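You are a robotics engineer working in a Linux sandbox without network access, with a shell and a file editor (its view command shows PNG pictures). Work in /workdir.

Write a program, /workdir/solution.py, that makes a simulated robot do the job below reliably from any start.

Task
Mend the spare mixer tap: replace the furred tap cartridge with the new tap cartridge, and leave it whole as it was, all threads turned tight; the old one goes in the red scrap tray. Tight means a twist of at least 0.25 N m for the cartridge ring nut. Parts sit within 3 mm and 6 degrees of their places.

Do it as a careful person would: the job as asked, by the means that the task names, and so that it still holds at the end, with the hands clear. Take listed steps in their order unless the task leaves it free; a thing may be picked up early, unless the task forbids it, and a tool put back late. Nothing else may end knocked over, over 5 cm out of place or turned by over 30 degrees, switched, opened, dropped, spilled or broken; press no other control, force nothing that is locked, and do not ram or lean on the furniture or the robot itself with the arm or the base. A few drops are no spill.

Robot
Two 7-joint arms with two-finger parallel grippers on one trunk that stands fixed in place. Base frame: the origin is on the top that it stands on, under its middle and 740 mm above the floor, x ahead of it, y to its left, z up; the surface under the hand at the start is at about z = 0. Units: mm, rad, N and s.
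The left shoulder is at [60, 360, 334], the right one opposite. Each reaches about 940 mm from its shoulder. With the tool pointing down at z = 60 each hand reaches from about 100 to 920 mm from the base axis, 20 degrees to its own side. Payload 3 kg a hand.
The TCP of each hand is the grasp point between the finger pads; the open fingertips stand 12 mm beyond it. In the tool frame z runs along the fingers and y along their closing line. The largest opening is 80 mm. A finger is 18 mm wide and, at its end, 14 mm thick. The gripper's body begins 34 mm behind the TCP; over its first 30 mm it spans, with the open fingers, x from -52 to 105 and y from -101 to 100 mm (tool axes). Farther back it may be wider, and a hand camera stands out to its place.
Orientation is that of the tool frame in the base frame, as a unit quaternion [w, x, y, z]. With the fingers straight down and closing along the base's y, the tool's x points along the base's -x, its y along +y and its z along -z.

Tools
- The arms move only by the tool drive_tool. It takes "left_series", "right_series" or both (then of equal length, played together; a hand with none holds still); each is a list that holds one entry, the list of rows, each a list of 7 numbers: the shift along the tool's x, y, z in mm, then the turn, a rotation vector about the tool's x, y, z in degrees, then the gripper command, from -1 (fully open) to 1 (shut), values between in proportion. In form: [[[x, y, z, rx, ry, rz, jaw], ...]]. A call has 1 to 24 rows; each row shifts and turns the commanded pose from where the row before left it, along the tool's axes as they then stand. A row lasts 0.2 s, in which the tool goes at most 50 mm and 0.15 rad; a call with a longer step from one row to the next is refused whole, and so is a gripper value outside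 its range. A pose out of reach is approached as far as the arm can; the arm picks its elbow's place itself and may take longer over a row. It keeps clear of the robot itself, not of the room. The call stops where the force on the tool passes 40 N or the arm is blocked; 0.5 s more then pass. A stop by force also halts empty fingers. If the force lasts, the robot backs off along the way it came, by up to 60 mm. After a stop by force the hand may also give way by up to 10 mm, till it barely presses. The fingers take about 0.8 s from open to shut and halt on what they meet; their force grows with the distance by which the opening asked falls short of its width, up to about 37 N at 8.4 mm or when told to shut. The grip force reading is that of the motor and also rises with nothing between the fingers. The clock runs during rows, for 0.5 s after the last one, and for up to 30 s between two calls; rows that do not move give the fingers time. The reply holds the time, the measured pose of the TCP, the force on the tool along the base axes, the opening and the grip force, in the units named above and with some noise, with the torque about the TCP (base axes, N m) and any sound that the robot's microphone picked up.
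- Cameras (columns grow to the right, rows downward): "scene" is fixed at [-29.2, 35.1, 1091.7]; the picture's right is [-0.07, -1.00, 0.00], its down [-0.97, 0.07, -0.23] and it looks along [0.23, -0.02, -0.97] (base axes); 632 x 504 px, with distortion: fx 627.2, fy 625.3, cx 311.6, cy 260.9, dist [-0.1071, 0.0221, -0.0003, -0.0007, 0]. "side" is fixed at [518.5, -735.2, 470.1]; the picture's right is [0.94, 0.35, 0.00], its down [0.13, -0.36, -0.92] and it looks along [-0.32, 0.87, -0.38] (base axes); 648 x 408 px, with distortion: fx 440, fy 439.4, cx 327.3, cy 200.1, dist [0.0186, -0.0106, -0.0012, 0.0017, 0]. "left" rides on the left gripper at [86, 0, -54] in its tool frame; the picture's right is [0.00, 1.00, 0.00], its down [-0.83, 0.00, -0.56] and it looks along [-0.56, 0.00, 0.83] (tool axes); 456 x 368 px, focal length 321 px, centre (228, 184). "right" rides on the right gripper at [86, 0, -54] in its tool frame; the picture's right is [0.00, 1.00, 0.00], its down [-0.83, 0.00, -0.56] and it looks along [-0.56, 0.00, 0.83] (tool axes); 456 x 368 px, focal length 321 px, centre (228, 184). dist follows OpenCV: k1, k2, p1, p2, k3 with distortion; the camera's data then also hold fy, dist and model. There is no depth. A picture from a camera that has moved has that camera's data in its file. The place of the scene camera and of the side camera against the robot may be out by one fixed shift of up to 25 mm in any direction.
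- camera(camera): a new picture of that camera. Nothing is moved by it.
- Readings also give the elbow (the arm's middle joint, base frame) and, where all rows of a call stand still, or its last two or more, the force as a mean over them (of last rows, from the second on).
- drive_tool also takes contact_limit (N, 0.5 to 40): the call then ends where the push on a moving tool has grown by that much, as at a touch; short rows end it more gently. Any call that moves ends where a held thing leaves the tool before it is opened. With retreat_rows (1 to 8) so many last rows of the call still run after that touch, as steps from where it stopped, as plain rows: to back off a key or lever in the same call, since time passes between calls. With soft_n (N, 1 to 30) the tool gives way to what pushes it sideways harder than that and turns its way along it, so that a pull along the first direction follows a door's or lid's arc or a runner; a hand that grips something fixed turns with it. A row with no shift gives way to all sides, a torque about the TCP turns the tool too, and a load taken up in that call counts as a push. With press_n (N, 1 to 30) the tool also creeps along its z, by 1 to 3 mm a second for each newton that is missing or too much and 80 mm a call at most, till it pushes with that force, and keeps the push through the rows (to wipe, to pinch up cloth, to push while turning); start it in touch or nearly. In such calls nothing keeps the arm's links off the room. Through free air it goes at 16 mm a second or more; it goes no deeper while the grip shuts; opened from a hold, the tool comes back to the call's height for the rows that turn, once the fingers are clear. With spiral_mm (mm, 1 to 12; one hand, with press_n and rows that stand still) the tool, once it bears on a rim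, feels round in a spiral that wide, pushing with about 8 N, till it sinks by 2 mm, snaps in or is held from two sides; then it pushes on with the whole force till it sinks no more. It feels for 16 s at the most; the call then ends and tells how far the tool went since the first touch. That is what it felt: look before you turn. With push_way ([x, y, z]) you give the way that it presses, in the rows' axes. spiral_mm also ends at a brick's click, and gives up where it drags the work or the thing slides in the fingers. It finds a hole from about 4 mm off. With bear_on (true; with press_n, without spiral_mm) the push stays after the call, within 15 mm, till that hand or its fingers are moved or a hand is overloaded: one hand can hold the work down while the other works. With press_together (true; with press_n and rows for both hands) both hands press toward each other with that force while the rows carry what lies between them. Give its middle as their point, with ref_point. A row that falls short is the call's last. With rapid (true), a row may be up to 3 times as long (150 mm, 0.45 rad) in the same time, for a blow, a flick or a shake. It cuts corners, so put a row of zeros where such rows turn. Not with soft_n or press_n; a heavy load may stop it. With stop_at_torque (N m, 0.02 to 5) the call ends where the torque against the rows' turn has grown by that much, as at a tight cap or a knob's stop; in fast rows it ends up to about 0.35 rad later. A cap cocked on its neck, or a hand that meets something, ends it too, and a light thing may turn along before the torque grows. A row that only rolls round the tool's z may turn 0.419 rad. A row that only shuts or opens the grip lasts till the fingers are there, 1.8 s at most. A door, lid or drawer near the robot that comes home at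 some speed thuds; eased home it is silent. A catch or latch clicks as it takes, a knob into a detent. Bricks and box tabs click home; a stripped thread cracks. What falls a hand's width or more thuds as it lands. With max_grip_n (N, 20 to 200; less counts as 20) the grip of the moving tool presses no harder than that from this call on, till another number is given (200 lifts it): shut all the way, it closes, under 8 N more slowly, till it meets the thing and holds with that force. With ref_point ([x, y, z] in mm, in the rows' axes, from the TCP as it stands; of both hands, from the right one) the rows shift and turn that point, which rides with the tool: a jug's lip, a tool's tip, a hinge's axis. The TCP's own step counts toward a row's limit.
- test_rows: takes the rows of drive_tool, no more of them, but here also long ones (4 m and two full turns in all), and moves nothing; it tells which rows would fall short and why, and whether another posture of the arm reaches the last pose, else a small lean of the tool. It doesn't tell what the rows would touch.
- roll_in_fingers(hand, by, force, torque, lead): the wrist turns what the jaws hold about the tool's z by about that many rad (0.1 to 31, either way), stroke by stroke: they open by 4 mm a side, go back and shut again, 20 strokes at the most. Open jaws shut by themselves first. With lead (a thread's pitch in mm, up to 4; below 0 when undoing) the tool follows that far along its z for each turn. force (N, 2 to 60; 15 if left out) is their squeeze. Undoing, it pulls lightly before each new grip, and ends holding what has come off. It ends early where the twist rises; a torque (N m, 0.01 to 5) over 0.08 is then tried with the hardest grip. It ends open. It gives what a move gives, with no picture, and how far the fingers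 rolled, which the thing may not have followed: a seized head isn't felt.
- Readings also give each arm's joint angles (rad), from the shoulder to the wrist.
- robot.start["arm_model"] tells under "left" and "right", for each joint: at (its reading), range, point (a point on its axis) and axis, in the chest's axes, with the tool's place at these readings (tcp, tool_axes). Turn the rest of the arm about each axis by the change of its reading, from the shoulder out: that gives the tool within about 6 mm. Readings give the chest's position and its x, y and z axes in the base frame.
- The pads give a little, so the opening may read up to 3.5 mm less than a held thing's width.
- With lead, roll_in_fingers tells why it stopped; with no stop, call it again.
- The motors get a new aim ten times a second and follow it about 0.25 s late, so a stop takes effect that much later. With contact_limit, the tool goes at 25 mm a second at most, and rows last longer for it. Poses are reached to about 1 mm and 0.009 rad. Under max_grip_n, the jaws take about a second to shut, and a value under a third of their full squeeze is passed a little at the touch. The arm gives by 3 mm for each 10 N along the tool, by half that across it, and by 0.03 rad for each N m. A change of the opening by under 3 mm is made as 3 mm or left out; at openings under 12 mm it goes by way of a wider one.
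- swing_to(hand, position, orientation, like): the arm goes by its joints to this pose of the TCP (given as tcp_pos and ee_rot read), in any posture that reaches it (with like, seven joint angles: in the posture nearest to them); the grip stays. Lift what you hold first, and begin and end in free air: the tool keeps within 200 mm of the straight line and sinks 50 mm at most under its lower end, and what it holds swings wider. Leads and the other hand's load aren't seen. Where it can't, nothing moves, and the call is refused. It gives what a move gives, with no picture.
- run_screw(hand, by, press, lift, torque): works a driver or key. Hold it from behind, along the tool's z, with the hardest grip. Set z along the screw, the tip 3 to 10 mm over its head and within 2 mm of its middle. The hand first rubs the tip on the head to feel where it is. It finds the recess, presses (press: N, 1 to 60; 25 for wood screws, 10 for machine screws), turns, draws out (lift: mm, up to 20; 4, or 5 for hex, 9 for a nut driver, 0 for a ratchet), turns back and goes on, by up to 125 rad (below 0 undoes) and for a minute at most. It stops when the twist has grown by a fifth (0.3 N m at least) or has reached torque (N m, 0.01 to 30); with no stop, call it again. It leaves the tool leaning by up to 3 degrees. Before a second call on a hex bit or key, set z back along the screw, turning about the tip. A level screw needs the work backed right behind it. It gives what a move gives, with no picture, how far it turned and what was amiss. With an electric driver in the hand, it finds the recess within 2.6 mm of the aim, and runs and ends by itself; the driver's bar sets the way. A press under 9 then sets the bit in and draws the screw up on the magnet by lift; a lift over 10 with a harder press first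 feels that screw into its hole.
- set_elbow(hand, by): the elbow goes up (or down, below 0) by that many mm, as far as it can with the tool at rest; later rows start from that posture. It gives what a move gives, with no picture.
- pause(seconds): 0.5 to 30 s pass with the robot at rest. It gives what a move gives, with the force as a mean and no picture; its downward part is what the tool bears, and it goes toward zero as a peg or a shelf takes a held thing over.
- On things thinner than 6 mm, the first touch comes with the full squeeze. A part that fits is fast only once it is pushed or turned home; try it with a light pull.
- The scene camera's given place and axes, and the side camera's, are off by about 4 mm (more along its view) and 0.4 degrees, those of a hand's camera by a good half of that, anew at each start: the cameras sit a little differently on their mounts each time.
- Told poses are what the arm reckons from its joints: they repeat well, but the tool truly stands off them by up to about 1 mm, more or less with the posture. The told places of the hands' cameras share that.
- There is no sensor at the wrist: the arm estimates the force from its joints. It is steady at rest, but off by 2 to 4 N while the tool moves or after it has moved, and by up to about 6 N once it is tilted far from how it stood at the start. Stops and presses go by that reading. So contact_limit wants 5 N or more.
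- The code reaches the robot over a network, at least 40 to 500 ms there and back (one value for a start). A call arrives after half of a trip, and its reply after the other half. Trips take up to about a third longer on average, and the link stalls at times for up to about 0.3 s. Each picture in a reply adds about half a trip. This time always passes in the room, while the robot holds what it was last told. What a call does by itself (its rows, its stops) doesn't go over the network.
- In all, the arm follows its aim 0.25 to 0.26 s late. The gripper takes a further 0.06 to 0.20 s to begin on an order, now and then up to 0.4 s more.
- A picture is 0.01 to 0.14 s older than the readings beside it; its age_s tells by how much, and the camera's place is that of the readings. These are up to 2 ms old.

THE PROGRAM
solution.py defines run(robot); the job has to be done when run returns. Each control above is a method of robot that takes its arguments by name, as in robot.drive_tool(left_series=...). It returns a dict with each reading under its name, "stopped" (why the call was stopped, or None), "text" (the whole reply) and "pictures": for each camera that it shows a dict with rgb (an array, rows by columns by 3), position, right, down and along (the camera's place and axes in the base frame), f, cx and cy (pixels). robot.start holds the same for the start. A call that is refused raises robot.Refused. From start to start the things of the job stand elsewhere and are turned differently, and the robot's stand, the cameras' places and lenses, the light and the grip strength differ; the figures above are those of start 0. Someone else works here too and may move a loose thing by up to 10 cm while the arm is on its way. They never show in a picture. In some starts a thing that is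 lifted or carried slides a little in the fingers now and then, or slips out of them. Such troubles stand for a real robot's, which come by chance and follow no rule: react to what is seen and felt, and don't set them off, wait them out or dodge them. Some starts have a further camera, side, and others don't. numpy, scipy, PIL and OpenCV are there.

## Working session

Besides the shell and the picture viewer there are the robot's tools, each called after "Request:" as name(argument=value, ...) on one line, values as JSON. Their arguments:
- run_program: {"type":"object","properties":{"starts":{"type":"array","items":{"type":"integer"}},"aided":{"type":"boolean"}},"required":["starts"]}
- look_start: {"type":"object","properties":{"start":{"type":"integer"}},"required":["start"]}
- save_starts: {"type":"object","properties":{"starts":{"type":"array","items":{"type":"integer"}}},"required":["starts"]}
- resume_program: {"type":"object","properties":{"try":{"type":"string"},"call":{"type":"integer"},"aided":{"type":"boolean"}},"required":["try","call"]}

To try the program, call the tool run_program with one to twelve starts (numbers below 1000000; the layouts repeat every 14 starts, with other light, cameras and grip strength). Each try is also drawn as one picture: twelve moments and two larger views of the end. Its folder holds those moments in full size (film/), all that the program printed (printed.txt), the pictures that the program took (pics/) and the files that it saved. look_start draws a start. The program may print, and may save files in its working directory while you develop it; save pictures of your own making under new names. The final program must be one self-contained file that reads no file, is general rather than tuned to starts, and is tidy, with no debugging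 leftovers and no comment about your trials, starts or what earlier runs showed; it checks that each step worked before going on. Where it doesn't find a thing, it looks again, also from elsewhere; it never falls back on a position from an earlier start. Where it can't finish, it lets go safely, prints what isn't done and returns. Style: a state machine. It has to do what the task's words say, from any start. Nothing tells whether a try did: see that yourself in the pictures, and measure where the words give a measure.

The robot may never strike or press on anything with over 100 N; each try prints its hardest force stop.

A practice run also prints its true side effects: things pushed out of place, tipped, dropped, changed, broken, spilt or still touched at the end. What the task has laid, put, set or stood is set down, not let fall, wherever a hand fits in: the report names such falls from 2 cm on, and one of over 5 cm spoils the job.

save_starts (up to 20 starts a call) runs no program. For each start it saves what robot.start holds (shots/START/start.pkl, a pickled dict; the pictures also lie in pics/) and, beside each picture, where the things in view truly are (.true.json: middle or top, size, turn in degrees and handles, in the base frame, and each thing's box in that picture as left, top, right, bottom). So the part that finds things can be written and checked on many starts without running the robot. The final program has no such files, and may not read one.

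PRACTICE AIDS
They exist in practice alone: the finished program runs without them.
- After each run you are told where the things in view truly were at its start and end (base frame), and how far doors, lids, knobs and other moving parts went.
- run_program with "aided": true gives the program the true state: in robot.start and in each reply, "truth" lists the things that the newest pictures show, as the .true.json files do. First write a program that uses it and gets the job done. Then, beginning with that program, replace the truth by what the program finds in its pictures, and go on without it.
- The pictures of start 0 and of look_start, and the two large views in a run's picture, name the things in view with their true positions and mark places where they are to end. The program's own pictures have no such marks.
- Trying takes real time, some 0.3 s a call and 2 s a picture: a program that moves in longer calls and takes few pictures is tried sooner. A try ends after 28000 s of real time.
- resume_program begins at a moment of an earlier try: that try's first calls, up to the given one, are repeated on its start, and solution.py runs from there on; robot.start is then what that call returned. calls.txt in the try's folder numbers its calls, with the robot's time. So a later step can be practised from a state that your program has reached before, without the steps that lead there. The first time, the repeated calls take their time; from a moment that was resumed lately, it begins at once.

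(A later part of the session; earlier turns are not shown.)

```bash
cd /workdir/dev; cat src/a_head.py src/b_view.py src/c_survey.py
```

```text
"""Mend the spare mixer tap: change its cartridge and put the old one in the scrap tray.

The job is a state machine (class Job, at the end). Lengths are in mm and angles in degrees. A
hand's pose is the array [x, y, z, yaw, pitch]: yaw is the way its camera faces, and pitch swings
the fingertips from straight down toward that way, so the closing line always stays level.
"""
import re
from contextlib import suppress
from copy import copy
from enum import Enum, auto
from functools import cached_property
from itertools import count, product
from typing import NamedTuple

import cv2
import numpy as np
from scipy import ndimage, optimize
from scipy.spatial.transform import Rotation

UP = np.array([0.0, 0.0, 1.0])


class Trouble(Exception):
    """A step did not work out; the state machine may try it again."""


class OutOfReach(Trouble):
    """The arm has halted at its own limits, without touching anything."""


class Stuck(Exception):
    """The job cannot be finished."""


# ---------------------------------------------------------------------------------- geometry

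def wrap(angle):
    return (angle + 180.0) % 360.0 - 180.0


def unit(vector):
    return vector / np.linalg.norm(vector, axis=-1, keepdims=True)


def level(angle):
    """The level unit vector that points at this angle from the base's x axis."""
    angle = np.radians(angle)
    return np.stack([np.cos(angle), np.sin(angle), 0.0 * angle], axis=-1)


def bearing(vector):
    return np.degrees(np.arctan2(vector[..., 1], vector[..., 0]))


def point(place, z):
    return np.array([place[0], place[1], z], float)


def pose_at(place, z, yaw, pitch=0.0):
    return np.array([place[0], place[1], z, yaw, pitch], float)


def poses_over(place, z, yaws):
    return np.array([pose_at(place, z, yaw) for yaw in yaws])


def tool_axes(pose):
    """The tool's x, y and z axes, as columns, for one pose or an array of them."""
    ahead, pitch = level(pose[..., 3]), np.radians(pose[..., 4:5])
    x = -np.cos(pitch) * ahead - np.sin(pitch) * UP
    z = np.sin(pitch) * ahead - np.cos(pitch) * UP
    return np.stack([x, np.cross(z, x), z], axis=-1)


def pose_of(place, axes):
    """The pose of a tool with these axes, leaving out any slant of its closing line."""
    yaw = bearing(axes[:, 1]) - 90
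    return np.r_[place, yaw, np.degrees(np.arctan2(axes[:, 2] @ level(yaw), -axes[2, 2]))]


def apart(a, b):
    """The level distance between places."""
    return np.linalg.norm(a[..., :2] - b[..., :2], axis=-1)


def raised(pose, height):
    return pose + [0, 0, height, 0, 0]


def backed_off(pose, distance):
    """The pose moved back along its own fingers."""
    return pose - distance * tool_axes(pose)[..., 2] @ np.eye(3, 5)


def pivot(start, end):
    """The place round which a level turn takes the one pose into the other."""
    chord, turn = (end - start)[:3], np.radians(end[3] - start[3])
    return (start + end)[:3] / 2 + np.cross(UP, chord) / 2 / np.tan(turn / 2)


def distance_to_segment(points, a, b):
    along = np.clip((points - a) @ (b - a) / max((b - a) @ (b - a), 1e-9), 0, 1)
    return np.linalg.norm(points - a - along[..., None] * (b - a), axis=-1)


# ---------------------------------------------------------------------------------- pictures

TABLE_TINT = np.array([-0.14, 0.0, -0.25])       # log red, green and blue less log green


class View:
    """One picture with the camera that took it."""

    def __init__(self, picture):
        self.rgb = np.ascontiguousarray(picture["rgb"][..., :3])
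        self.told_origin = np.array(picture["position"], float)
        self.told_axes = unit(np.array([picture[k] for k in ("right", "down", "along")], float))
        self.focal = np.array([picture["f"], picture.get("fy", picture["f"])], float)
        self.centre = np.array([picture["cx"], picture["cy"]], float) - 0.5
        self.lens = np.array(picture.get("dist", np.zeros(5)), float)
        self.origin, self.axes = self.told_origin, self.told_axes
        self.kept = np.ones(self.rgb.shape[:2], np.float32)     # 0 where its edges have been wiped out

    def correct(self, mount):
        """Apply the error of the camera's mount: a shift and a turn, in the camera's own axes."""
        self.origin = self.told_origin + mount[:3] @ self.told_axes
        self.axes = Rotation.from_rotvec(np.radians(mount[3:])).as_matrix() @ self.told_axes
        return self

    def project(self, points):
        """The pixels of these points; far outside the picture for those that it cannot show."""
        local = (points - self.origin) @ self.axes.T
        flat = local[..., :2] / np.maximum(local[..., 2:], 1e-3)
        square = np.minimum((flat ** 2).sum(axis=-1, keepdims=True), 2.0)
        return flat * (1 + self.lens[0] * square + self.lens[1] * square ** 2) * self.focal + self.centre

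    def on_level(self, pixels, z):
        """The points at height z that these pixels show."""
        seen = flat = (np.asarray(pixels, float) - self.centre) / self.focal
        for _ in range(5):
            square = (flat ** 2).sum(axis=-1, keepdims=True)
            flat = seen / (1 + self.lens[0] * square + self.lens[1] * square ** 2)
        rays = flat @ self.axes[:2] + self.axes[2]
        return self.origin + rays * (z - self.origin[2]) / np.minimum(rays[..., 2:], -1e-3)

    def sample(self, image, points):
        """The values of an image of this view at these points."""
        pixels = self.project(points)
        return ndimage.map_coordinates(image, [pixels[..., 1], pixels[..., 0]], order=1)

    def from_above(self, image, points):
        """An image of this view, redrawn on a grid of points; zero where it shows nothing."""
        pixels = np.clip(self.project(points), -10, 5000).astype(np.float32)
        return cv2.remap(image.astype(np.float32), pixels, None, cv2.INTER_LINEAR)

    @cached_property
    def logs(self):
        """Log red, green and blue, with the colour cast taken out by the table's known green."""
        logs = np.log(cv2.GaussianBlur(self.rgb.astype(np.float32), (0, 0), 0.7) + 12)
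        tint = logs - logs[..., 1:2]
        green = (tint[..., 0] < -0.02) & (tint[..., 2] < -0.05) & (tint @ [0.65, 0, 0.35] < -0.09)
        if green.mean() > 0.05:
            logs -= np.clip(np.median(tint[green], axis=0) - TABLE_TINT, -0.15, 0.15).astype(np.float32)
        return logs

    @cached_property
    def blue(self):
        r, g, b = cv2.split(self.logs)
        return np.clip(np.minimum((b - g) / 0.2, (b - r - 0.12) / 0.3), 0, 1)

    @cached_property
    def red(self):
        r, g, b = cv2.split(self.logs)
        return (r - g > 0.45) & (g - b < 0.6 * (r - g))

    @cached_property
    def table(self):
        r, g, b = cv2.split(self.logs)
        return (g - 0.65 * r - 0.35 * b > 0.08) & (g > r + 0.01) & (g > b)

    @cached_property
    def edges(self):
        """Each pixel's edge, fine and blurred: its strength times the phasor of twice its direction."""
        image = cv2.GaussianBlur(np.sqrt(self.rgb.astype(np.float32) + 6), (0, 0), 0.8)
        slope = (cv2.Scharr(image, -1, 1, 0) + 1j * cv2.Scharr(image, -1, 0, 1)) / 32
        phasor = (slope ** 2).mean(axis=2)
        strength = np.sqrt(abs(phasor)) + 1e-6
        phasor /= strength * (ndimage.maximum_filter(strength, 5) + 2.5 * np.median(strength) + 0.02)
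        return [ndimage.gaussian_filter(phasor, blur) for blur in (0.0, 1.8)]

    def covered(self, shapes):
        """The pixels that these convex shapes cover, each given by its corners."""
        mask = np.zeros(self.rgb.shape[:2], np.uint8)
        for corners in shapes:
            cv2.fillConvexPoly(mask, cv2.convexHull(np.clip(self.project(corners), -3000, 3000).astype(np.int32)), 1)
        return mask > 0

    def unchanged(self, before):
        """The pixels that look as they did in an earlier view of the same, fixed camera."""
        change = self.logs - before.logs
        return abs(change - np.median(change, axis=(0, 1))).max(axis=2) < 0.25

    def without(self, pixels, points):
        """This view with its edges wiped out at these pixels and round these points."""
        view = copy(self)
        view.kept = (~pixels).astype(np.float32)
        for pixel in np.rint(self.project(points)).astype(int).tolist():
            cv2.circle(view.kept, pixel, 4, 0, -1)
        view.edges = [edges * view.kept for edges in self.edges]
        return view


def blobs(mask):
    """The connected patches of a mask, each as an array of (column, row) pairs."""
    labels, _ = ndimage.label(mask, np.ones((3, 3)))
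    return [np.argwhere(labels[box] == n + 1)[:, ::-1] + [box[1].start, box[0].start]
            for n, box in enumerate(ndimage.find_objects(labels))]


def disc(radius):
    return cv2.getStructuringElement(cv2.MORPH_ELLIPSE, (2 * round(radius) + 1,) * 2)


# ------------------------------------------------------------------------- the table from afar

CELL = 4.0
GRID = np.dstack([*np.meshgrid(np.arange(-100, 900, CELL), np.arange(-850, 850, CELL), indexing="ij"),
                  np.zeros((250, 425))])
PLATE, PLINTH, TRAY = (80, 60), (50, 42), (65, 50)       # half lengths and half widths
TRAY_FLOOR, TRAY_RIM = 4.0, 25.0


def spot_tap(view):
    """The middle of the tap's dark plate with the white plinth on it, or None."""
    points = GRID + 10 * UP
    table = view.from_above(view.table, points)
    grey = view.from_above(~view.table & ~view.red, points)
    light = view.from_above(view.logs.mean(axis=2), points)
    x, y = np.meshgrid(*[np.arange(-32, 33) * CELL] * 2, indexing="ij")
    best = np.zeros(table.shape)
    for angle in range(0, 180, 10):
        cos, sin, _ = level(angle)

        def box(half, margin):
            return (abs(x * cos + y * sin) < half[0] + margin) & (abs(y * cos - x * sin) < half[1] + margin)

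        def mean(image, area):
            return cv2.filter2D(image, -1, (area / area.sum()).astype(np.float32))

        contrast = mean(light, box(PLINTH, -3) & ~box(PLINTH, -14)) - mean(light, box(PLATE, -3) & ~box(PLINTH, 4))
        score = mean(grey, box(PLATE, -3)) ** 3 * mean(table, box(PLATE, 18) & ~box(PLATE, 6))
        best = np.maximum(best, score * np.clip(contrast / 0.3, 0, 1))
    return GRID[np.unravel_index(best.argmax(), best.shape)] if best.max() > 0.3 else None


def spot_tray(view):
    """The tray's middle and the way its long side runs, or None."""
    points = GRID + 0.8 * TRAY_RIM * UP
    table = view.from_above(view.table, points) > 0.5
    found = []
    for cells in blobs(view.from_above(view.red, points) > 0.5):
        outline = GRID[cells[:, 1], cells[:, 0], :2].astype(np.float32)
        middle, size, angle = cv2.minAreaRect(outline)
        patch = np.zeros(table.shape, np.uint8)
        cv2.fillConvexPoly(patch, cv2.convexHull(cells.astype(np.int32)), 1)
        border = cv2.dilate(patch, disc(4)) > cv2.dilate(patch, disc(2))
        misfit = abs(max(size) - 2 * TRAY[0]) + abs(min(size) - 2 * TRAY[1])
        if min(size) > 40 and max(size) < 175 and table[border].mean() > 0.4:
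            found.append((misfit, point(middle, 0), angle + 90 * (size[1] > size[0])))
    return min(found, key=lambda item: item[0])[1:] if found else None


def spot_tray_floor(view, near):
    """A place that surely lies well inside the tray, even if only a piece of the tray shows; or None."""
    distance = apart(GRID, near)
    patches = blobs((view.from_above(view.red, GRID + 0.7 * TRAY_RIM * UP) > 0.5) & (distance < 200))
    if not patches:
        return None
    hull = cv2.convexHull(np.vstack([cells for cells in patches if len(cells) > max(map(len, patches)) / 5]))
    depth = CELL * ndimage.distance_transform_edt(cv2.fillConvexPoly(np.zeros(distance.shape, np.uint8), hull, 1))
    best = np.unravel_index((np.minimum(depth, 48) - distance / 8).argmax(), depth.shape)
    return GRID[best] if depth[best] > 36 else None


def spot_blue(view):
    """Where the blue body of the new cartridge shows, or None."""
    points = GRID + 22 * UP
    blue, table = view.from_above(view.blue, points), view.from_above(view.table, points)
    around = cv2.filter2D(table, -1, disc(12) / disc(12).sum())
    amount = cv2.filter2D(blue, -1, disc(6).astype(np.float32)) * CELL ** 2
    off_mast = apart(GRID, np.zeros(2)) > 85
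    score = cv2.GaussianBlur(amount * around * off_mast, (0, 0), 2)
    return GRID[np.unravel_index(score.argmax(), score.shape)] if score.max() > 70 else None


def spot_loose(view, known, near, span):
    """Places within the span where something small shows that is neither table nor known, the likeliest first."""
    points, plain = GRID + 15 * UP, view.table | view.red | known
    table, other = view.from_above(plain, points), view.from_above(~plain, points)
    ring = disc(16) - np.pad(disc(10), 6)
    inner, around, shown = (cv2.filter2D(image, -1, area / area.sum())
                            for image, area in ((other, disc(4)), (table, ring), (table + other, ring)))
    distance = apart(GRID, near)
    score = cv2.GaussianBlur(inner * around / np.maximum(shown, 0.3), (0, 0), 1.2)
    peaks = (score == ndimage.maximum_filter(score, 9)) & (score > 0.25) & (distance < span)
    return GRID[peaks][np.argsort((distance / span / 3 - score)[peaks])]
```

```bash
cd /workdir/dev; cat src/e_motion.py
```

```text
# ------------------------------------------------------------------------------------ motion

LAYERS = np.linspace(0, 275, 16)    # whatever is large and has not been seen past counts as this high
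MARGIN = 22.0                       # by so much a large thing may be mapped too big
STIFFNESS = 2.3                     # N for each mm that the hand is held back along its fingers
MAST = [((0, 0, 0), (0, 0, 60), 45), ((-60, 0, 92), (50, 0, 92), 33), ((-10, 0, 100), (-190, 0, 1000), 24)]

# The hand in the tool's axes: balls (x, y, z, radius), corners (x, z), and points of the fingers from their pads.
FINGERTIP = 12.3
HAND = np.array([(x, y, z, 27) for x in (-24, 8) for y in (-76, -38, 0, 38, 76) for z in (-60, -85)]
                + [(86, 0, -54, 22), (55, 0, -72, 16), (-46, 0, -48, 8)]
                + [(0, 0, z, 54) for z in (-130, -175, -220)], float)
TIP_CORNERS = np.array([(-9, FINGERTIP), (9, FINGERTIP)])
BODY_CORNERS = np.array([(-52, -44.5), (96, -49), (-52, -130)])
FINGERS = np.array(list(product((-9.5, 0, 9.5), (-22, -12, -1.5, 1.5, 12, 22), np.arange(13, -35, -4.0))))
CAMERA, CAMERA_AIM = np.array([86.0, 0.0, -54.0]), np.array([-0.62, 0.0, 0.78])
NO_LOAD = np.zeros((0, 4))

# Balls along the forearm: how far back from the wrist, how far inward, and their radius.
FOREARM = np.array([(0, 0, 56), (0, 78, 54), (75, 80, 45), (145, 50, 48), (215, 0, 58)], float)


def hang(corners, pitch):
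    """How far the lowest of these corners of the hand is under the TCP."""
    pitch = np.radians(pitch)
    return (np.stack([np.sin(pitch), np.cos(pitch)], axis=-1) @ corners.T).max(axis=-1)


def least_height(pitch):
    """How low over a level surface the TCP may go."""
    return max(hang(TIP_CORNERS, pitch), hang(BODY_CORNERS, pitch) + 4.5)


def straddles(pose, width, part, lie):
    """Tell whether the fingers, at this pose and so wide apart, are clear of the part."""
    fingers = lie.local(Lie.of_tool(pose).at(FINGERS + np.sign(FINGERS) * [0, width / 2, 0]))
    return not any(solid.holds(fingers).any() for solid in part.solids)


class Block:
    """An upright box with rounded corners; with no half length and half width, a cylinder."""

    def __init__(self, place, height, radius, heading=0.0, half=(0.0, 0.0)):
        self.middle, self.height, self.radius = point(place, 0), height, radius
        self.axes, self.half = level(heading + np.array([0.0, 90.0])), np.array(half, float)

    def corners(self):
        ways = level(np.arange(15, 360, 30.0))
        rim = self.middle + (np.sign(ways @ self.axes.T) * self.half) @ self.axes + self.radius * ways
        return np.vstack([rim, rim + self.height * UP])

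    def distance(self, points):
        aside = np.linalg.norm(np.maximum(abs((points - self.middle) @ self.axes.T) - self.half, 0), axis=-1)
        return np.hypot(np.maximum(aside - self.radius, 0), np.maximum(points[..., 2] - self.height, 0))


class Room:
    """What the hands must keep clear of."""

    def __init__(self):
        self.to_wall = np.zeros(GRID.shape[:2])
        self.to_clutter = np.zeros((len(LAYERS), *GRID.shape[:2]))
        self.things = {}        # name: blocks
        self.arms = []

    def columns(self):
        return MAST + [(point(arm.shoulder, 0), point(arm.shoulder, z), radius)
                       for arm in self.arms for z, radius in ((70, 82), (334, 60))]

    def map(self, overhead, close, small):
        """Map the large things and the walls. Space is free where a view shows the table through it."""
        def shows_table(view, z=0.0):
            return ndimage.binary_erosion(view.from_above(view.table, GRID + z * UP) > 0.5, iterations=1 + int(z / 100))

        def around(place, radius):
            return apart(GRID, place) < radius

        seen = np.any([shows_table(view) for view in overhead], axis=0)
        hidden = [(overhead[0].on_level(overhead[0].project(point(arm.shoulder, z)), 0), 110 + z / 6)
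                  for arm in self.arms for z in range(0, 420, 30)]
        free = np.any([seen, GRID[..., 0] < 0] + [around(*patch) for patch in small + hidden], axis=0)
        solid = cv2.morphologyEx((~free).astype(np.uint8), cv2.MORPH_CLOSE, disc(3))
        large = cv2.dilate(cv2.morphologyEx(solid, cv2.MORPH_OPEN, disc(90 / CELL)), disc(44 / CELL)) & solid
        empty = [np.any([large == 0] + [shows_table(view, z) for view in overhead + close], axis=0) for z in LAYERS]
        self.to_clutter = ndimage.distance_transform_edt(empty, sampling=(LAYERS[1], CELL, CELL))

        for view in close:
            seen |= shows_table(view) & around(view.origin, 1.3 * view.origin[2])
        inside = cv2.morphologyEx(seen.astype(np.uint8), cv2.MORPH_OPEN, disc(6)).astype(bool)
        for arm in self.arms:
            inside |= around(arm.shoulder, 170) | around(arm.home, 140)
        hull = cv2.convexHull(np.argwhere(inside)[:, ::-1].astype(np.int32))
        self.to_wall = ndimage.distance_transform_edt(cv2.fillConvexPoly(np.zeros_like(solid), hull, 1)) * CELL - 20

    def clearance(self, centres, radii, mover=None, ignore=()):
        """How far each of these balls is from the nearest obstacle, the table apart."""
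        z = centres[..., 2]
        cells = np.array([z / LAYERS[1], *np.moveaxis((centres - GRID[0, 0])[..., :2] / CELL, -1, 0)])
        gap = np.hypot(ndimage.map_coordinates(self.to_clutter, cells, order=1, mode="nearest"),
                       np.maximum(z - LAYERS[-1], 0)) + MARGIN * ("margin" in ignore)
        gap = np.minimum(gap, ndimage.map_coordinates(self.to_wall, cells[1:], order=1, mode="nearest"))
        for name, blocks in self.things.items():
            for block in () if name in ignore else blocks:
                gap = np.minimum(gap, block.distance(centres))
        limbs = [limb for arm in self.arms if arm is not mover and "arms" not in ignore for limb in arm.limbs()]
        for a, b, radius in self.columns() + limbs:
            gap = np.minimum(gap, distance_to_segment(centres, np.array(a, float), np.array(b, float)) - radius)
        return gap - radii


class Arm:
    """One arm: its reach, its way round obstacles, and the calls that move it."""

    UPPER, FORE, WRIST_BACK, WRIST_ASIDE = 326.6, 392.8, 207.0, 88.0
    SPAN = (196.0, 702.0)       # least and greatest distance from the shoulder to the wrist
    ROOMY, TIGHT = 16.0, 3.0    # the clearance wanted on the way, and the least at a grasp

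    def __init__(self, robot, side, room):
        self.robot, self.side, self.room = robot, side, room
        self.reply = robot.start
        self.shoulder = np.array([60.0, 360.0 if side == "left" else -360.0, 334.0])
        self.twist_middle = 45.0 if side == "right" else -45.0
        self.pose = np.zeros(5)                     # the commanded pose
        self.pose = self.home = self.measured()
        self.way_back = None                        # where its sweep out of the way began
        self.opening = 80.0                         # the commanded opening
        self.load = NO_LOAD                         # balls round the held part, in the tool's axes
        self.grip = 0.0                             # the opening at which that part is held
        self.latched = False                        # whether the last catch that it heard snapped in, or popped out
        self.barred = []                            # poses at which it has fallen short or met something
        self.mount = np.zeros(6)                    # the error of the hand camera's told place
        room.arms.append(self)

    # Readings.

    def call(self, control, **arguments):
        self.reply = getattr(self.robot, control)(**arguments)
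        for sound in re.findall(r"\b(?:snap|pop)\b", self.reply["text"]):
            self.latched = sound == "snap"

    def read(self, name):
        return np.array(self.reply[f"{self.side}_{name}"], float)

    def tool(self):
        return Lie(self.read("tcp_pos"), Rotation.from_quat(np.roll(self.read("ee_rot"), -1)).as_matrix())

    def measured(self):
        pose = pose_of(self.read("tcp_pos"), self.tool().axes)
        pose[3] = self.pose[3] + wrap(pose[3] - self.pose[3])
        return pose

    def force(self):
        return self.read("mean force" if f"{self.side}_mean force" in self.reply else "wrist_force")

    def look(self):
        return View(self.robot.camera(camera=self.side)["pictures"][self.side]).correct(self.mount)

    # The arm's shape, reckoned for the posture with the elbow up.

    def polar(self, pose):
        """Bearing and distance from the shoulder, height, twist of the wrist, and pitch."""
        away = pose[..., :3] - self.shoulder
        twist = wrap(pose[..., 3] - bearing(away) - self.twist_middle) + self.twist_middle
        return np.stack([bearing(away), np.hypot(away[..., 0], away[..., 1]), pose[..., 2], twist, pose[..., 4]], -1)

    def unpolar(self, polar):
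        place = self.shoulder + level(polar[..., 0]) * polar[..., 1:2]
        return np.stack([place[..., 0], place[..., 1], polar[..., 2], polar[..., 0] + polar[..., 3], polar[..., 4]], -1)

    def joints(self, poses):
        """The elbow, the wrist, and the margin of reach at these poses."""
        fingers = tool_axes(poses)[..., 2]
        flange = poses[..., :3] - self.WRIST_BACK * fingers
        across = level(bearing(flange - self.shoulder) + 90)
        aside = unit(np.cross(fingers, across))
        wrist = flange - self.WRIST_ASIDE * aside
        span = np.linalg.norm(wrist - self.shoulder, axis=-1, keepdims=True)
        toward = (wrist - self.shoulder) / span
        along = (self.UPPER ** 2 - self.FORE ** 2 + span ** 2) / (2 * span)
        upward = unit(UP - toward * toward[..., 2:])
        elbow = self.shoulder + along * toward + np.sqrt(np.maximum(self.UPPER ** 2 - along ** 2, 0)) * upward
        polar = self.polar(poses)
        forearm = unit(wrist - elbow)
        bend = np.degrees(np.arctan2((forearm * aside).sum(axis=-1), (forearm * fingers).sum(axis=-1)))
        skew = np.degrees(np.arcsin(abs((fingers * across).sum(axis=-1))))
        margins = [span[..., 0] - self.SPAN[0], self.SPAN[1] - span[..., 0],
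                   1.5 * (bend + 19), 3 * (30 + np.clip(bend, 0, 45) / 3 - skew),
                   150 - abs(polar[..., 3] - self.twist_middle), 156 - abs(polar[..., 0])]
        return elbow, wrist, np.min(margins, axis=0)

    def posture(self, pose):
        """The joint angles of the posture with the elbow up, near enough to choose it by."""
        elbow, wrist, _ = self.joints(pose)
        turn = bearing(wrist - self.shoulder)
        upper, fore, fingers = (np.degrees(np.arctan2(limb @ level(turn), limb[2])) for limb in
                                (elbow - self.shoulder, wrist - elbow, tool_axes(pose)[:, 2]))
        upper, fore, mirror = upper - 14.6, fore % 360 + 12.1, np.sign(self.twist_middle)
        twist = self.polar(pose)[3] + wrap(self.polar(pose)[0] - turn)
        return np.radians([mirror * turn, upper, 0, fore - upper, 0, wrap(fingers - fore), -mirror * twist])

    def limbs(self):
        elbow, wrist, _ = self.joints(self.pose)
        across, axes = level(self.polar(self.pose)[0] + 90), tool_axes(self.pose)
        palm = self.pose[:3] - 60 * axes[:, 2]
        return [(self.shoulder - 70 * across, self.shoulder + 70 * across, 52), (self.shoulder, elbow, 62),
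                (elbow, wrist, 70), (wrist, palm, 70), (palm - 70 * axes[:, 1], palm + 70 * axes[:, 1], 60)]

    def clearance(self, poses, ignore=(), opening=None):
        """The clearance of the hand, its load and the forearm at each pose; below 0 if out of reach."""
        half = (self.opening if opening is None else opening) / 2
        fingers = [(0, sign * (half + out), z, radius) for sign in (-1, 1)
                   for out, z, radius in ((8, 2, 11), (11, -12, 13), (14, -26, 15))]
        balls = np.vstack([HAND, fingers, self.load])
        elbow, wrist, reach = self.joints(poses)
        centres = poses[..., None, :3] + balls[:, :3] @ np.swapaxes(tool_axes(poses), -1, -2)
        inward = level(bearing(wrist - self.shoulder) + 2 * self.twist_middle)
        forearm = wrist[..., None, :] + FOREARM[:, :2] @ np.stack([unit(elbow - wrist), inward], axis=-2)
        gaps = self.room.clearance(np.concatenate([centres, forearm], axis=-2), np.r_[balls[:, 3], FOREARM[:, 2]],
                                   self, ignore)
        over_table = poses[..., 2] - hang(BODY_CORNERS, poses[..., 4])
        return np.where(reach < 0, reach - 100, np.minimum(gaps.min(axis=-1), over_table))

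    # Planning.

    def cost(self, poses, back, ignore=(), opening=None):
        """What speaks against each pose, come to from so far back: little room, a folded arm, a twisted wrist."""
        way = np.stack([backed_off(poses, distance) for distance in np.linspace(0, back, 3 if back else 1)])
        room = self.clearance(way, ignore, opening).min(axis=0)
        strain = np.maximum(30 - self.joints(poses)[2], 0) + abs(self.polar(poses)[..., 3]) / 20
        for pose in self.barred:
            strain += 50 * (apart(poses, pose) + abs(wrap(poses[..., 3:] - pose[3:])).sum(axis=-1) < 70)
        return np.where(room > self.TIGHT, strain - np.minimum(room, 40) / 2 - np.minimum(room, 15) + 35, np.inf)

    def routes(self, goal):
        """Free ways to the goal, the lowest first; each is a list of legs, each an array of poses."""
        a, b = self.polar(self.pose), self.polar(goal)
        ends = self.clearance(np.array([self.pose, goal]))
        wanted = min(self.ROOMY, ends.min() - 1)
        share = np.linspace(0, 1, 21)[:, None]
        early, late = np.clip(2.5 * share, 0, 1), np.clip(2.5 * share - 1.5, 0, 1)
        turns = [(share, share), (early, early), (late, late)]
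        if abs(a[4] - b[4]) > 20:
            turns += [(early, late), (late, early)]
        low, high = sorted((a[2], b[2]))
        rises = (0, 25, 55, 90, 140, 200, 270, 340, -90, -180)
        heights = [None] + [high + rise for rise in rises if high + rise >= low]
        for height, bulge, turn in product(heights, (0, 60, -60, 140, -140), turns):
            across = a + (b - a) * np.hstack([share, share, share, *turn])
            across[:, 1] += bulge * np.sin(np.pi * share[:, 0])
            if height is not None:
                across[:, 2] = height
            legs = [np.linspace(a, across[0], 9), across, np.linspace(across[-1], b, 9)]
            legs = [self.unpolar(leg) for leg in legs if np.ptp(leg, axis=0).max() > 0.01]
            way = np.vstack([goal, *legs])
            away = np.minimum(*(np.linalg.norm((way - end)[:, :3], axis=1) for end in (self.pose, goal)))
            if (self.clearance(way) >= np.maximum(wanted, np.minimum(away / 8 - 8, 7))).all():
                yield legs

    def series(self, poses, openings=None):
        poses = np.vstack([self.pose, poses])
        axes = tool_axes(poses)
        shifts = np.einsum("nij,ni->nj", axes[:-1], np.diff(poses[:, :3], axis=0))
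        turns = Rotation.from_matrix(np.swapaxes(axes[:-1], 1, 2) @ axes[1:]).as_rotvec(degrees=True)
        grips = 1 - np.array(openings or [self.opening] * len(shifts)) / 40
        return {f"{self.side}_series": [np.c_[shifts, turns, grips].tolist()]}

    def can_follow(self, poses):
        return not self.robot.test_rows(**self.series(poses)).get(f"{self.side} hand would fall short")

    def can_turn(self, start, end):
        """Tell whether the hand, now above the start, could turn to its yaw, go down to it and turn on to the end."""
        above = raised(start, self.pose[2] - start[2])
        turn = self.polar(start)[3] - self.polar(self.pose)[3]
        return self.can_follow([*np.linspace(above - [0, 0, 0, turn, 0], above, 4), *np.linspace(start, end, 4)])

    # Moving.

    def drive(self, poses, openings=None, **options):
        """Play these poses, one a row. Tells whether the call was stopped by a touch or a twist."""
        for first in range(0, len(poses), 24):
            batch = np.array(poses[first:first + 24])
            self.call("drive_tool", **self.series(batch, openings), **options)
            stopped = self.reply["stopped"] or ""
            short = "as far as the arm can" in self.reply["text"] or "arm near" in stopped
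            self.pose = batch[-1]
            if stopped or short:
                self.pose = raised(self.measured(), -self.force()[2] / STIFFNESS)
            if len(self.load) and self.read("opening") < self.grip - 3:
                raise Trouble("the part has slipped")
            if short or (stopped and not options) or "left the tool" in stopped:
                self.barred.append(batch[-1])
                kind = OutOfReach if short else Trouble
                raise kind(f"the {self.side} arm was stopped: {stopped or 'out of reach'}")
            if stopped:
                return True
        return False

    def steps(self, leg, step):
        """The leg cut into rows."""
        leg = np.vstack([self.pose, leg])
        leg[:, 3] = np.unwrap(leg[:, 3], period=360)
        change = np.diff(leg, axis=0)
        cost = np.maximum(np.linalg.norm(change[:, :3], axis=1) / step, np.hypot(change[:, 3], change[:, 4]) / 8)
        clock = np.r_[0, np.cumsum(cost + 1e-6)]
        ticks = np.linspace(0, clock[-1], int(np.ceil(clock[-1])) + 1)[1:]
        return np.stack([np.interp(ticks, clock, column) for column in leg.T], axis=1)

    def move(self, pose, step=20.0, rest=0, **options):
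        """Go straight to the pose, and rest there for so many rows."""
        return self.drive([*self.steps([pose], step)] + [pose] * rest, **options)

    def retreat(self, pose, **options):
        """Go straight toward the pose, as far as the arm can."""
        with suppress(OutOfReach):
            self.move(pose, **options)

    def travel(self, goal, then=()):
        """Go round the obstacles to the goal, if the arm can do that and then go on as told."""
        for _, legs in zip(range(5), self.routes(goal)):
            corners = [pose for leg in legs for pose in (leg[2::2] if len(leg) > 9 else leg[-1:])]
            if self.can_follow(corners + list(then) or [goal]):
                try:
                    for leg in legs:
                        self.drive(self.steps(leg, 25.0 if len(self.load) else 40.0))
                except OutOfReach:
                    return False
                return True
        return False

    def reach(self, poses, costs, back, onward=0.0):
        """Go and wait so far behind the best of these poses that the arm can go on to; return that pose."""
        poses = [poses[index] for index in np.argsort(costs)[:20] if np.isfinite(costs[index])]
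        for _ in range(3):
            self.raise_elbow()
            for pose in poses:
                if self.travel(backed_off(pose, back), [raised(pose, onward)]):
                    self.raise_elbow()
                    self.settle()
                    return pose
            if not poses or not self.make_room():
                break
        return None

    def make_room(self):
        """If the hand is hemmed in, go to a pose close by from which it can rise more freely."""
        shifts, share = (0, -50, 50), np.linspace(0, 1, 8)[:, None, None]
        changes = np.array(list(product(shifts, shifts, (0, 50), (0, -30, 30), (0, -self.pose[4], -20))))
        poses = self.pose + changes
        way = self.clearance(self.pose + share * changes)
        above = self.clearance(poses + share * np.outer(np.maximum(320 - poses[:, 2], 0), [0, 0, 1, 0, 0]))
        gains = np.minimum(above.min(axis=0), 25) - np.linalg.norm(changes, axis=1) / 20
        gains[way.min(axis=0) < min(way[0, 0], self.ROOMY) - 2] = -np.inf
        for index in np.argsort(-gains)[:10]:
            if gains[index] > gains[0] and self.can_follow([poses[index]]):
                self.move(poses[index], step=10)
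                return True
        return False

    def settle(self, tolerance=1.1):
        """In free air: if the reckoned pose has drifted from the measured one, go to it anew."""
        goal = self.pose
        for _ in range(2):
            error = self.measured() - goal
            if np.linalg.norm(error[:3]) > tolerance or abs(wrap(error[3:])).max() > 0.9:
                self.pose = self.measured()
                self.move(goal, rest=1)

    def jaws(self, *openings):
        """Take the fingers through these openings, one a row, and return the opening that they reach."""
        openings = np.clip(openings + openings[-1:], 0, 80).tolist()
        self.opening = openings[-1]
        self.drive([self.pose] * len(openings), openings)
        return float(self.read("opening"))

    def slacken(self):
        """Ease the squeeze before letting go, since opening from a hard grip can jolt the arm."""
        width = float(self.read("opening"))
        if self.opening == 0 and width > 16:
            self.jaws(width - 3, width - 3)

    def lower(self, pose):
        """Go down to the pose, the last of the way slowly, and stop at a touch."""
        near = raised(pose, np.clip(self.pose[2] - pose[2], 0, 9))
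        rows = [*self.steps([near], 4), *np.linspace(near, pose, 6)[1:], pose, pose]
        self.drive(rows, contact_limit=9)

    def press(self, force, depth):
        """Push straight down with up to this force, but no more than so deep, or till a catch snaps in."""
        z = floor = self.measured()[2]
        while (push := self.force()[2]) < force - 2 and z > floor - depth and not self.latched:
            self.move(raised(self.pose, -min(0.7 * (force - push) + 1, 9) / STIFFNESS), step=2, rest=3)
            sunk, z = z - self.measured()[2], self.measured()[2]
            if sunk < 0.4 and self.force()[2] < push + 1:
                break
        self.ease()

    def ease(self):
        """Take the push off what the hand bears on, without pulling at it."""
        z = self.measured()[2]
        for _ in range(3):
            if self.force()[2] > 6 and self.measured()[2] < z + 1:
                self.move(raised(self.pose, (self.force()[2] - 3) / STIFFNESS / 1.5), step=4, rest=2)
        self.pose = raised(self.measured(), -max(self.force()[2], 0) / STIFFNESS / 1.5)

    def feel_in(self):
        """Bear on a rim and feel round in a spiral, till what the hand holds sinks home."""
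        self.drive([self.pose] * 3, press_n=12, spiral_mm=4)
        self.pose = self.measured()

    def roll(self, **options):
        """Let the wrist screw on what the fingers hold. Tells whether the twist rose to the torque asked."""
        wrist = self.read("joint angles")[6]
        self.call("roll_in_fingers", hand=self.side, **options)
        turned = np.degrees(self.read("joint angles")[6] - wrist)
        self.pose = self.pose - [0, 0, 0, np.sign(self.twist_middle) * turned, 0]
        self.pose, self.opening = self.measured(), float(self.read("opening"))
        return "torque asked" in (self.reply["stopped"] or "")

    def untwist(self):
        """In free air: get back into the usual posture, if the wrist has been wound out of it."""
        self.raise_elbow()
        if abs(self.read("joint angles") - self.posture(self.pose)).max() > 0.8:
            if self.travel(raised(self.pose, max(330 - self.pose[2], 0))):
                self.swing(self.pose)

    def raise_elbow(self):
        rise = self.joints(self.pose)[0][2] - self.read("elbow")[2]
        if rise > 6:
            self.call("set_elbow", hand=self.side, by=float(rise + 10))

    def swing(self, pose):
        """Go to a pose in free air by the joints, into the posture with the elbow up."""
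        turn = np.roll(Rotation.from_matrix(tool_axes(pose)).as_quat(), 1)
        try:
            self.call("swing_to", hand=self.side, position=pose[:3].tolist(), orientation=turn.tolist(),
                      like=self.posture(pose).tolist())
        except self.robot.Refused:
            return
        self.pose = pose
        if self.reply["stopped"]:
            raise Stuck(f"the {self.side} arm has met something: {self.reply['stopped']}")

    def aloft(self, turn):
        """The high pose in which the arm points this way; behind the robot it stretches its elbow away."""
        distance = np.interp(np.abs(turn), (70, 110), (420, 490))
        return self.unpolar(np.stack(np.broadcast_arrays(turn, distance, 430.0, 0.0, 0.0), axis=-1))

    def sweep(self, turn):
        """Sweep round the shoulder till the arm points this way: slowly and by feel, as it may be unseen."""
        start = self.polar(self.pose)
        for end in np.linspace(start[0], turn, int(abs(turn - start[0]) // 50) + 2)[1:]:
            touched, arc = True, self.aloft(np.linspace(self.polar(self.pose)[0], end, 9))
            with suppress(OutOfReach):
                touched = self.drive(self.steps(arc[1:], 40.0), contact_limit=14)
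            if touched:
                self.move(self.aloft(self.polar(self.pose)[0] - 8 * np.sign(turn - start[0])))
            self.swing(self.pose)
            if touched:
                return


class Hold(NamedTuple):
    """A part in the fingers, with its lie in the tool's axes."""
    part: Part
    lie: Lie

    @property
    def upright_pitch(self):
        """The pitch at which the part would be upright."""
        return wrap(20 - np.degrees(np.arctan2(self.lie.axes[0, 2], -self.lie.axes[2, 2]))) - 20

    def pose_for(self, place, z, yaw, pitch=None):
        """The pose that has the part over the place, its lowest point at z; upright, if no pitch is given."""
        pose = pose_at(place, z, yaw, self.upright_pitch if pitch is None else pitch)
        lie = self.lie.out_of(Lie((0, 0, 0), tool_axes(pose)))
        pose[:3] -= point(lie.at(self.part.middle) if lie.tilt > 8 else lie.foot, self.part.lowest(lie))
        return pose

    def fall(self, pitch):
        """How far over a surface the part still is when the hand, at this pitch, can go no lower."""
        return max(least_height(pitch) - 1 - self.pose_for((0, 0), 0, 0, pitch)[2], 0)

    def best_pitch(self):
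        """The pitch for putting the part down on its foot or else on its side, and what speaks against it."""
        def cost(pitch):
            tilt = abs(pitch - self.upright_pitch)
            steady = tilt < self.part.tipping or abs(tilt - 90) < 3 and self.part is not NUT
            return (tilt + 1.5 * self.fall(pitch) if steady and self.fall(pitch) < 36 else 200 + abs(pitch) / 10), pitch

        pitches = np.linspace(np.clip(self.upright_pitch, -91, 50), 0, 47 if abs(self.upright_pitch) > 20 else 3)
        return min(map(cost, pitches))[::-1]
```

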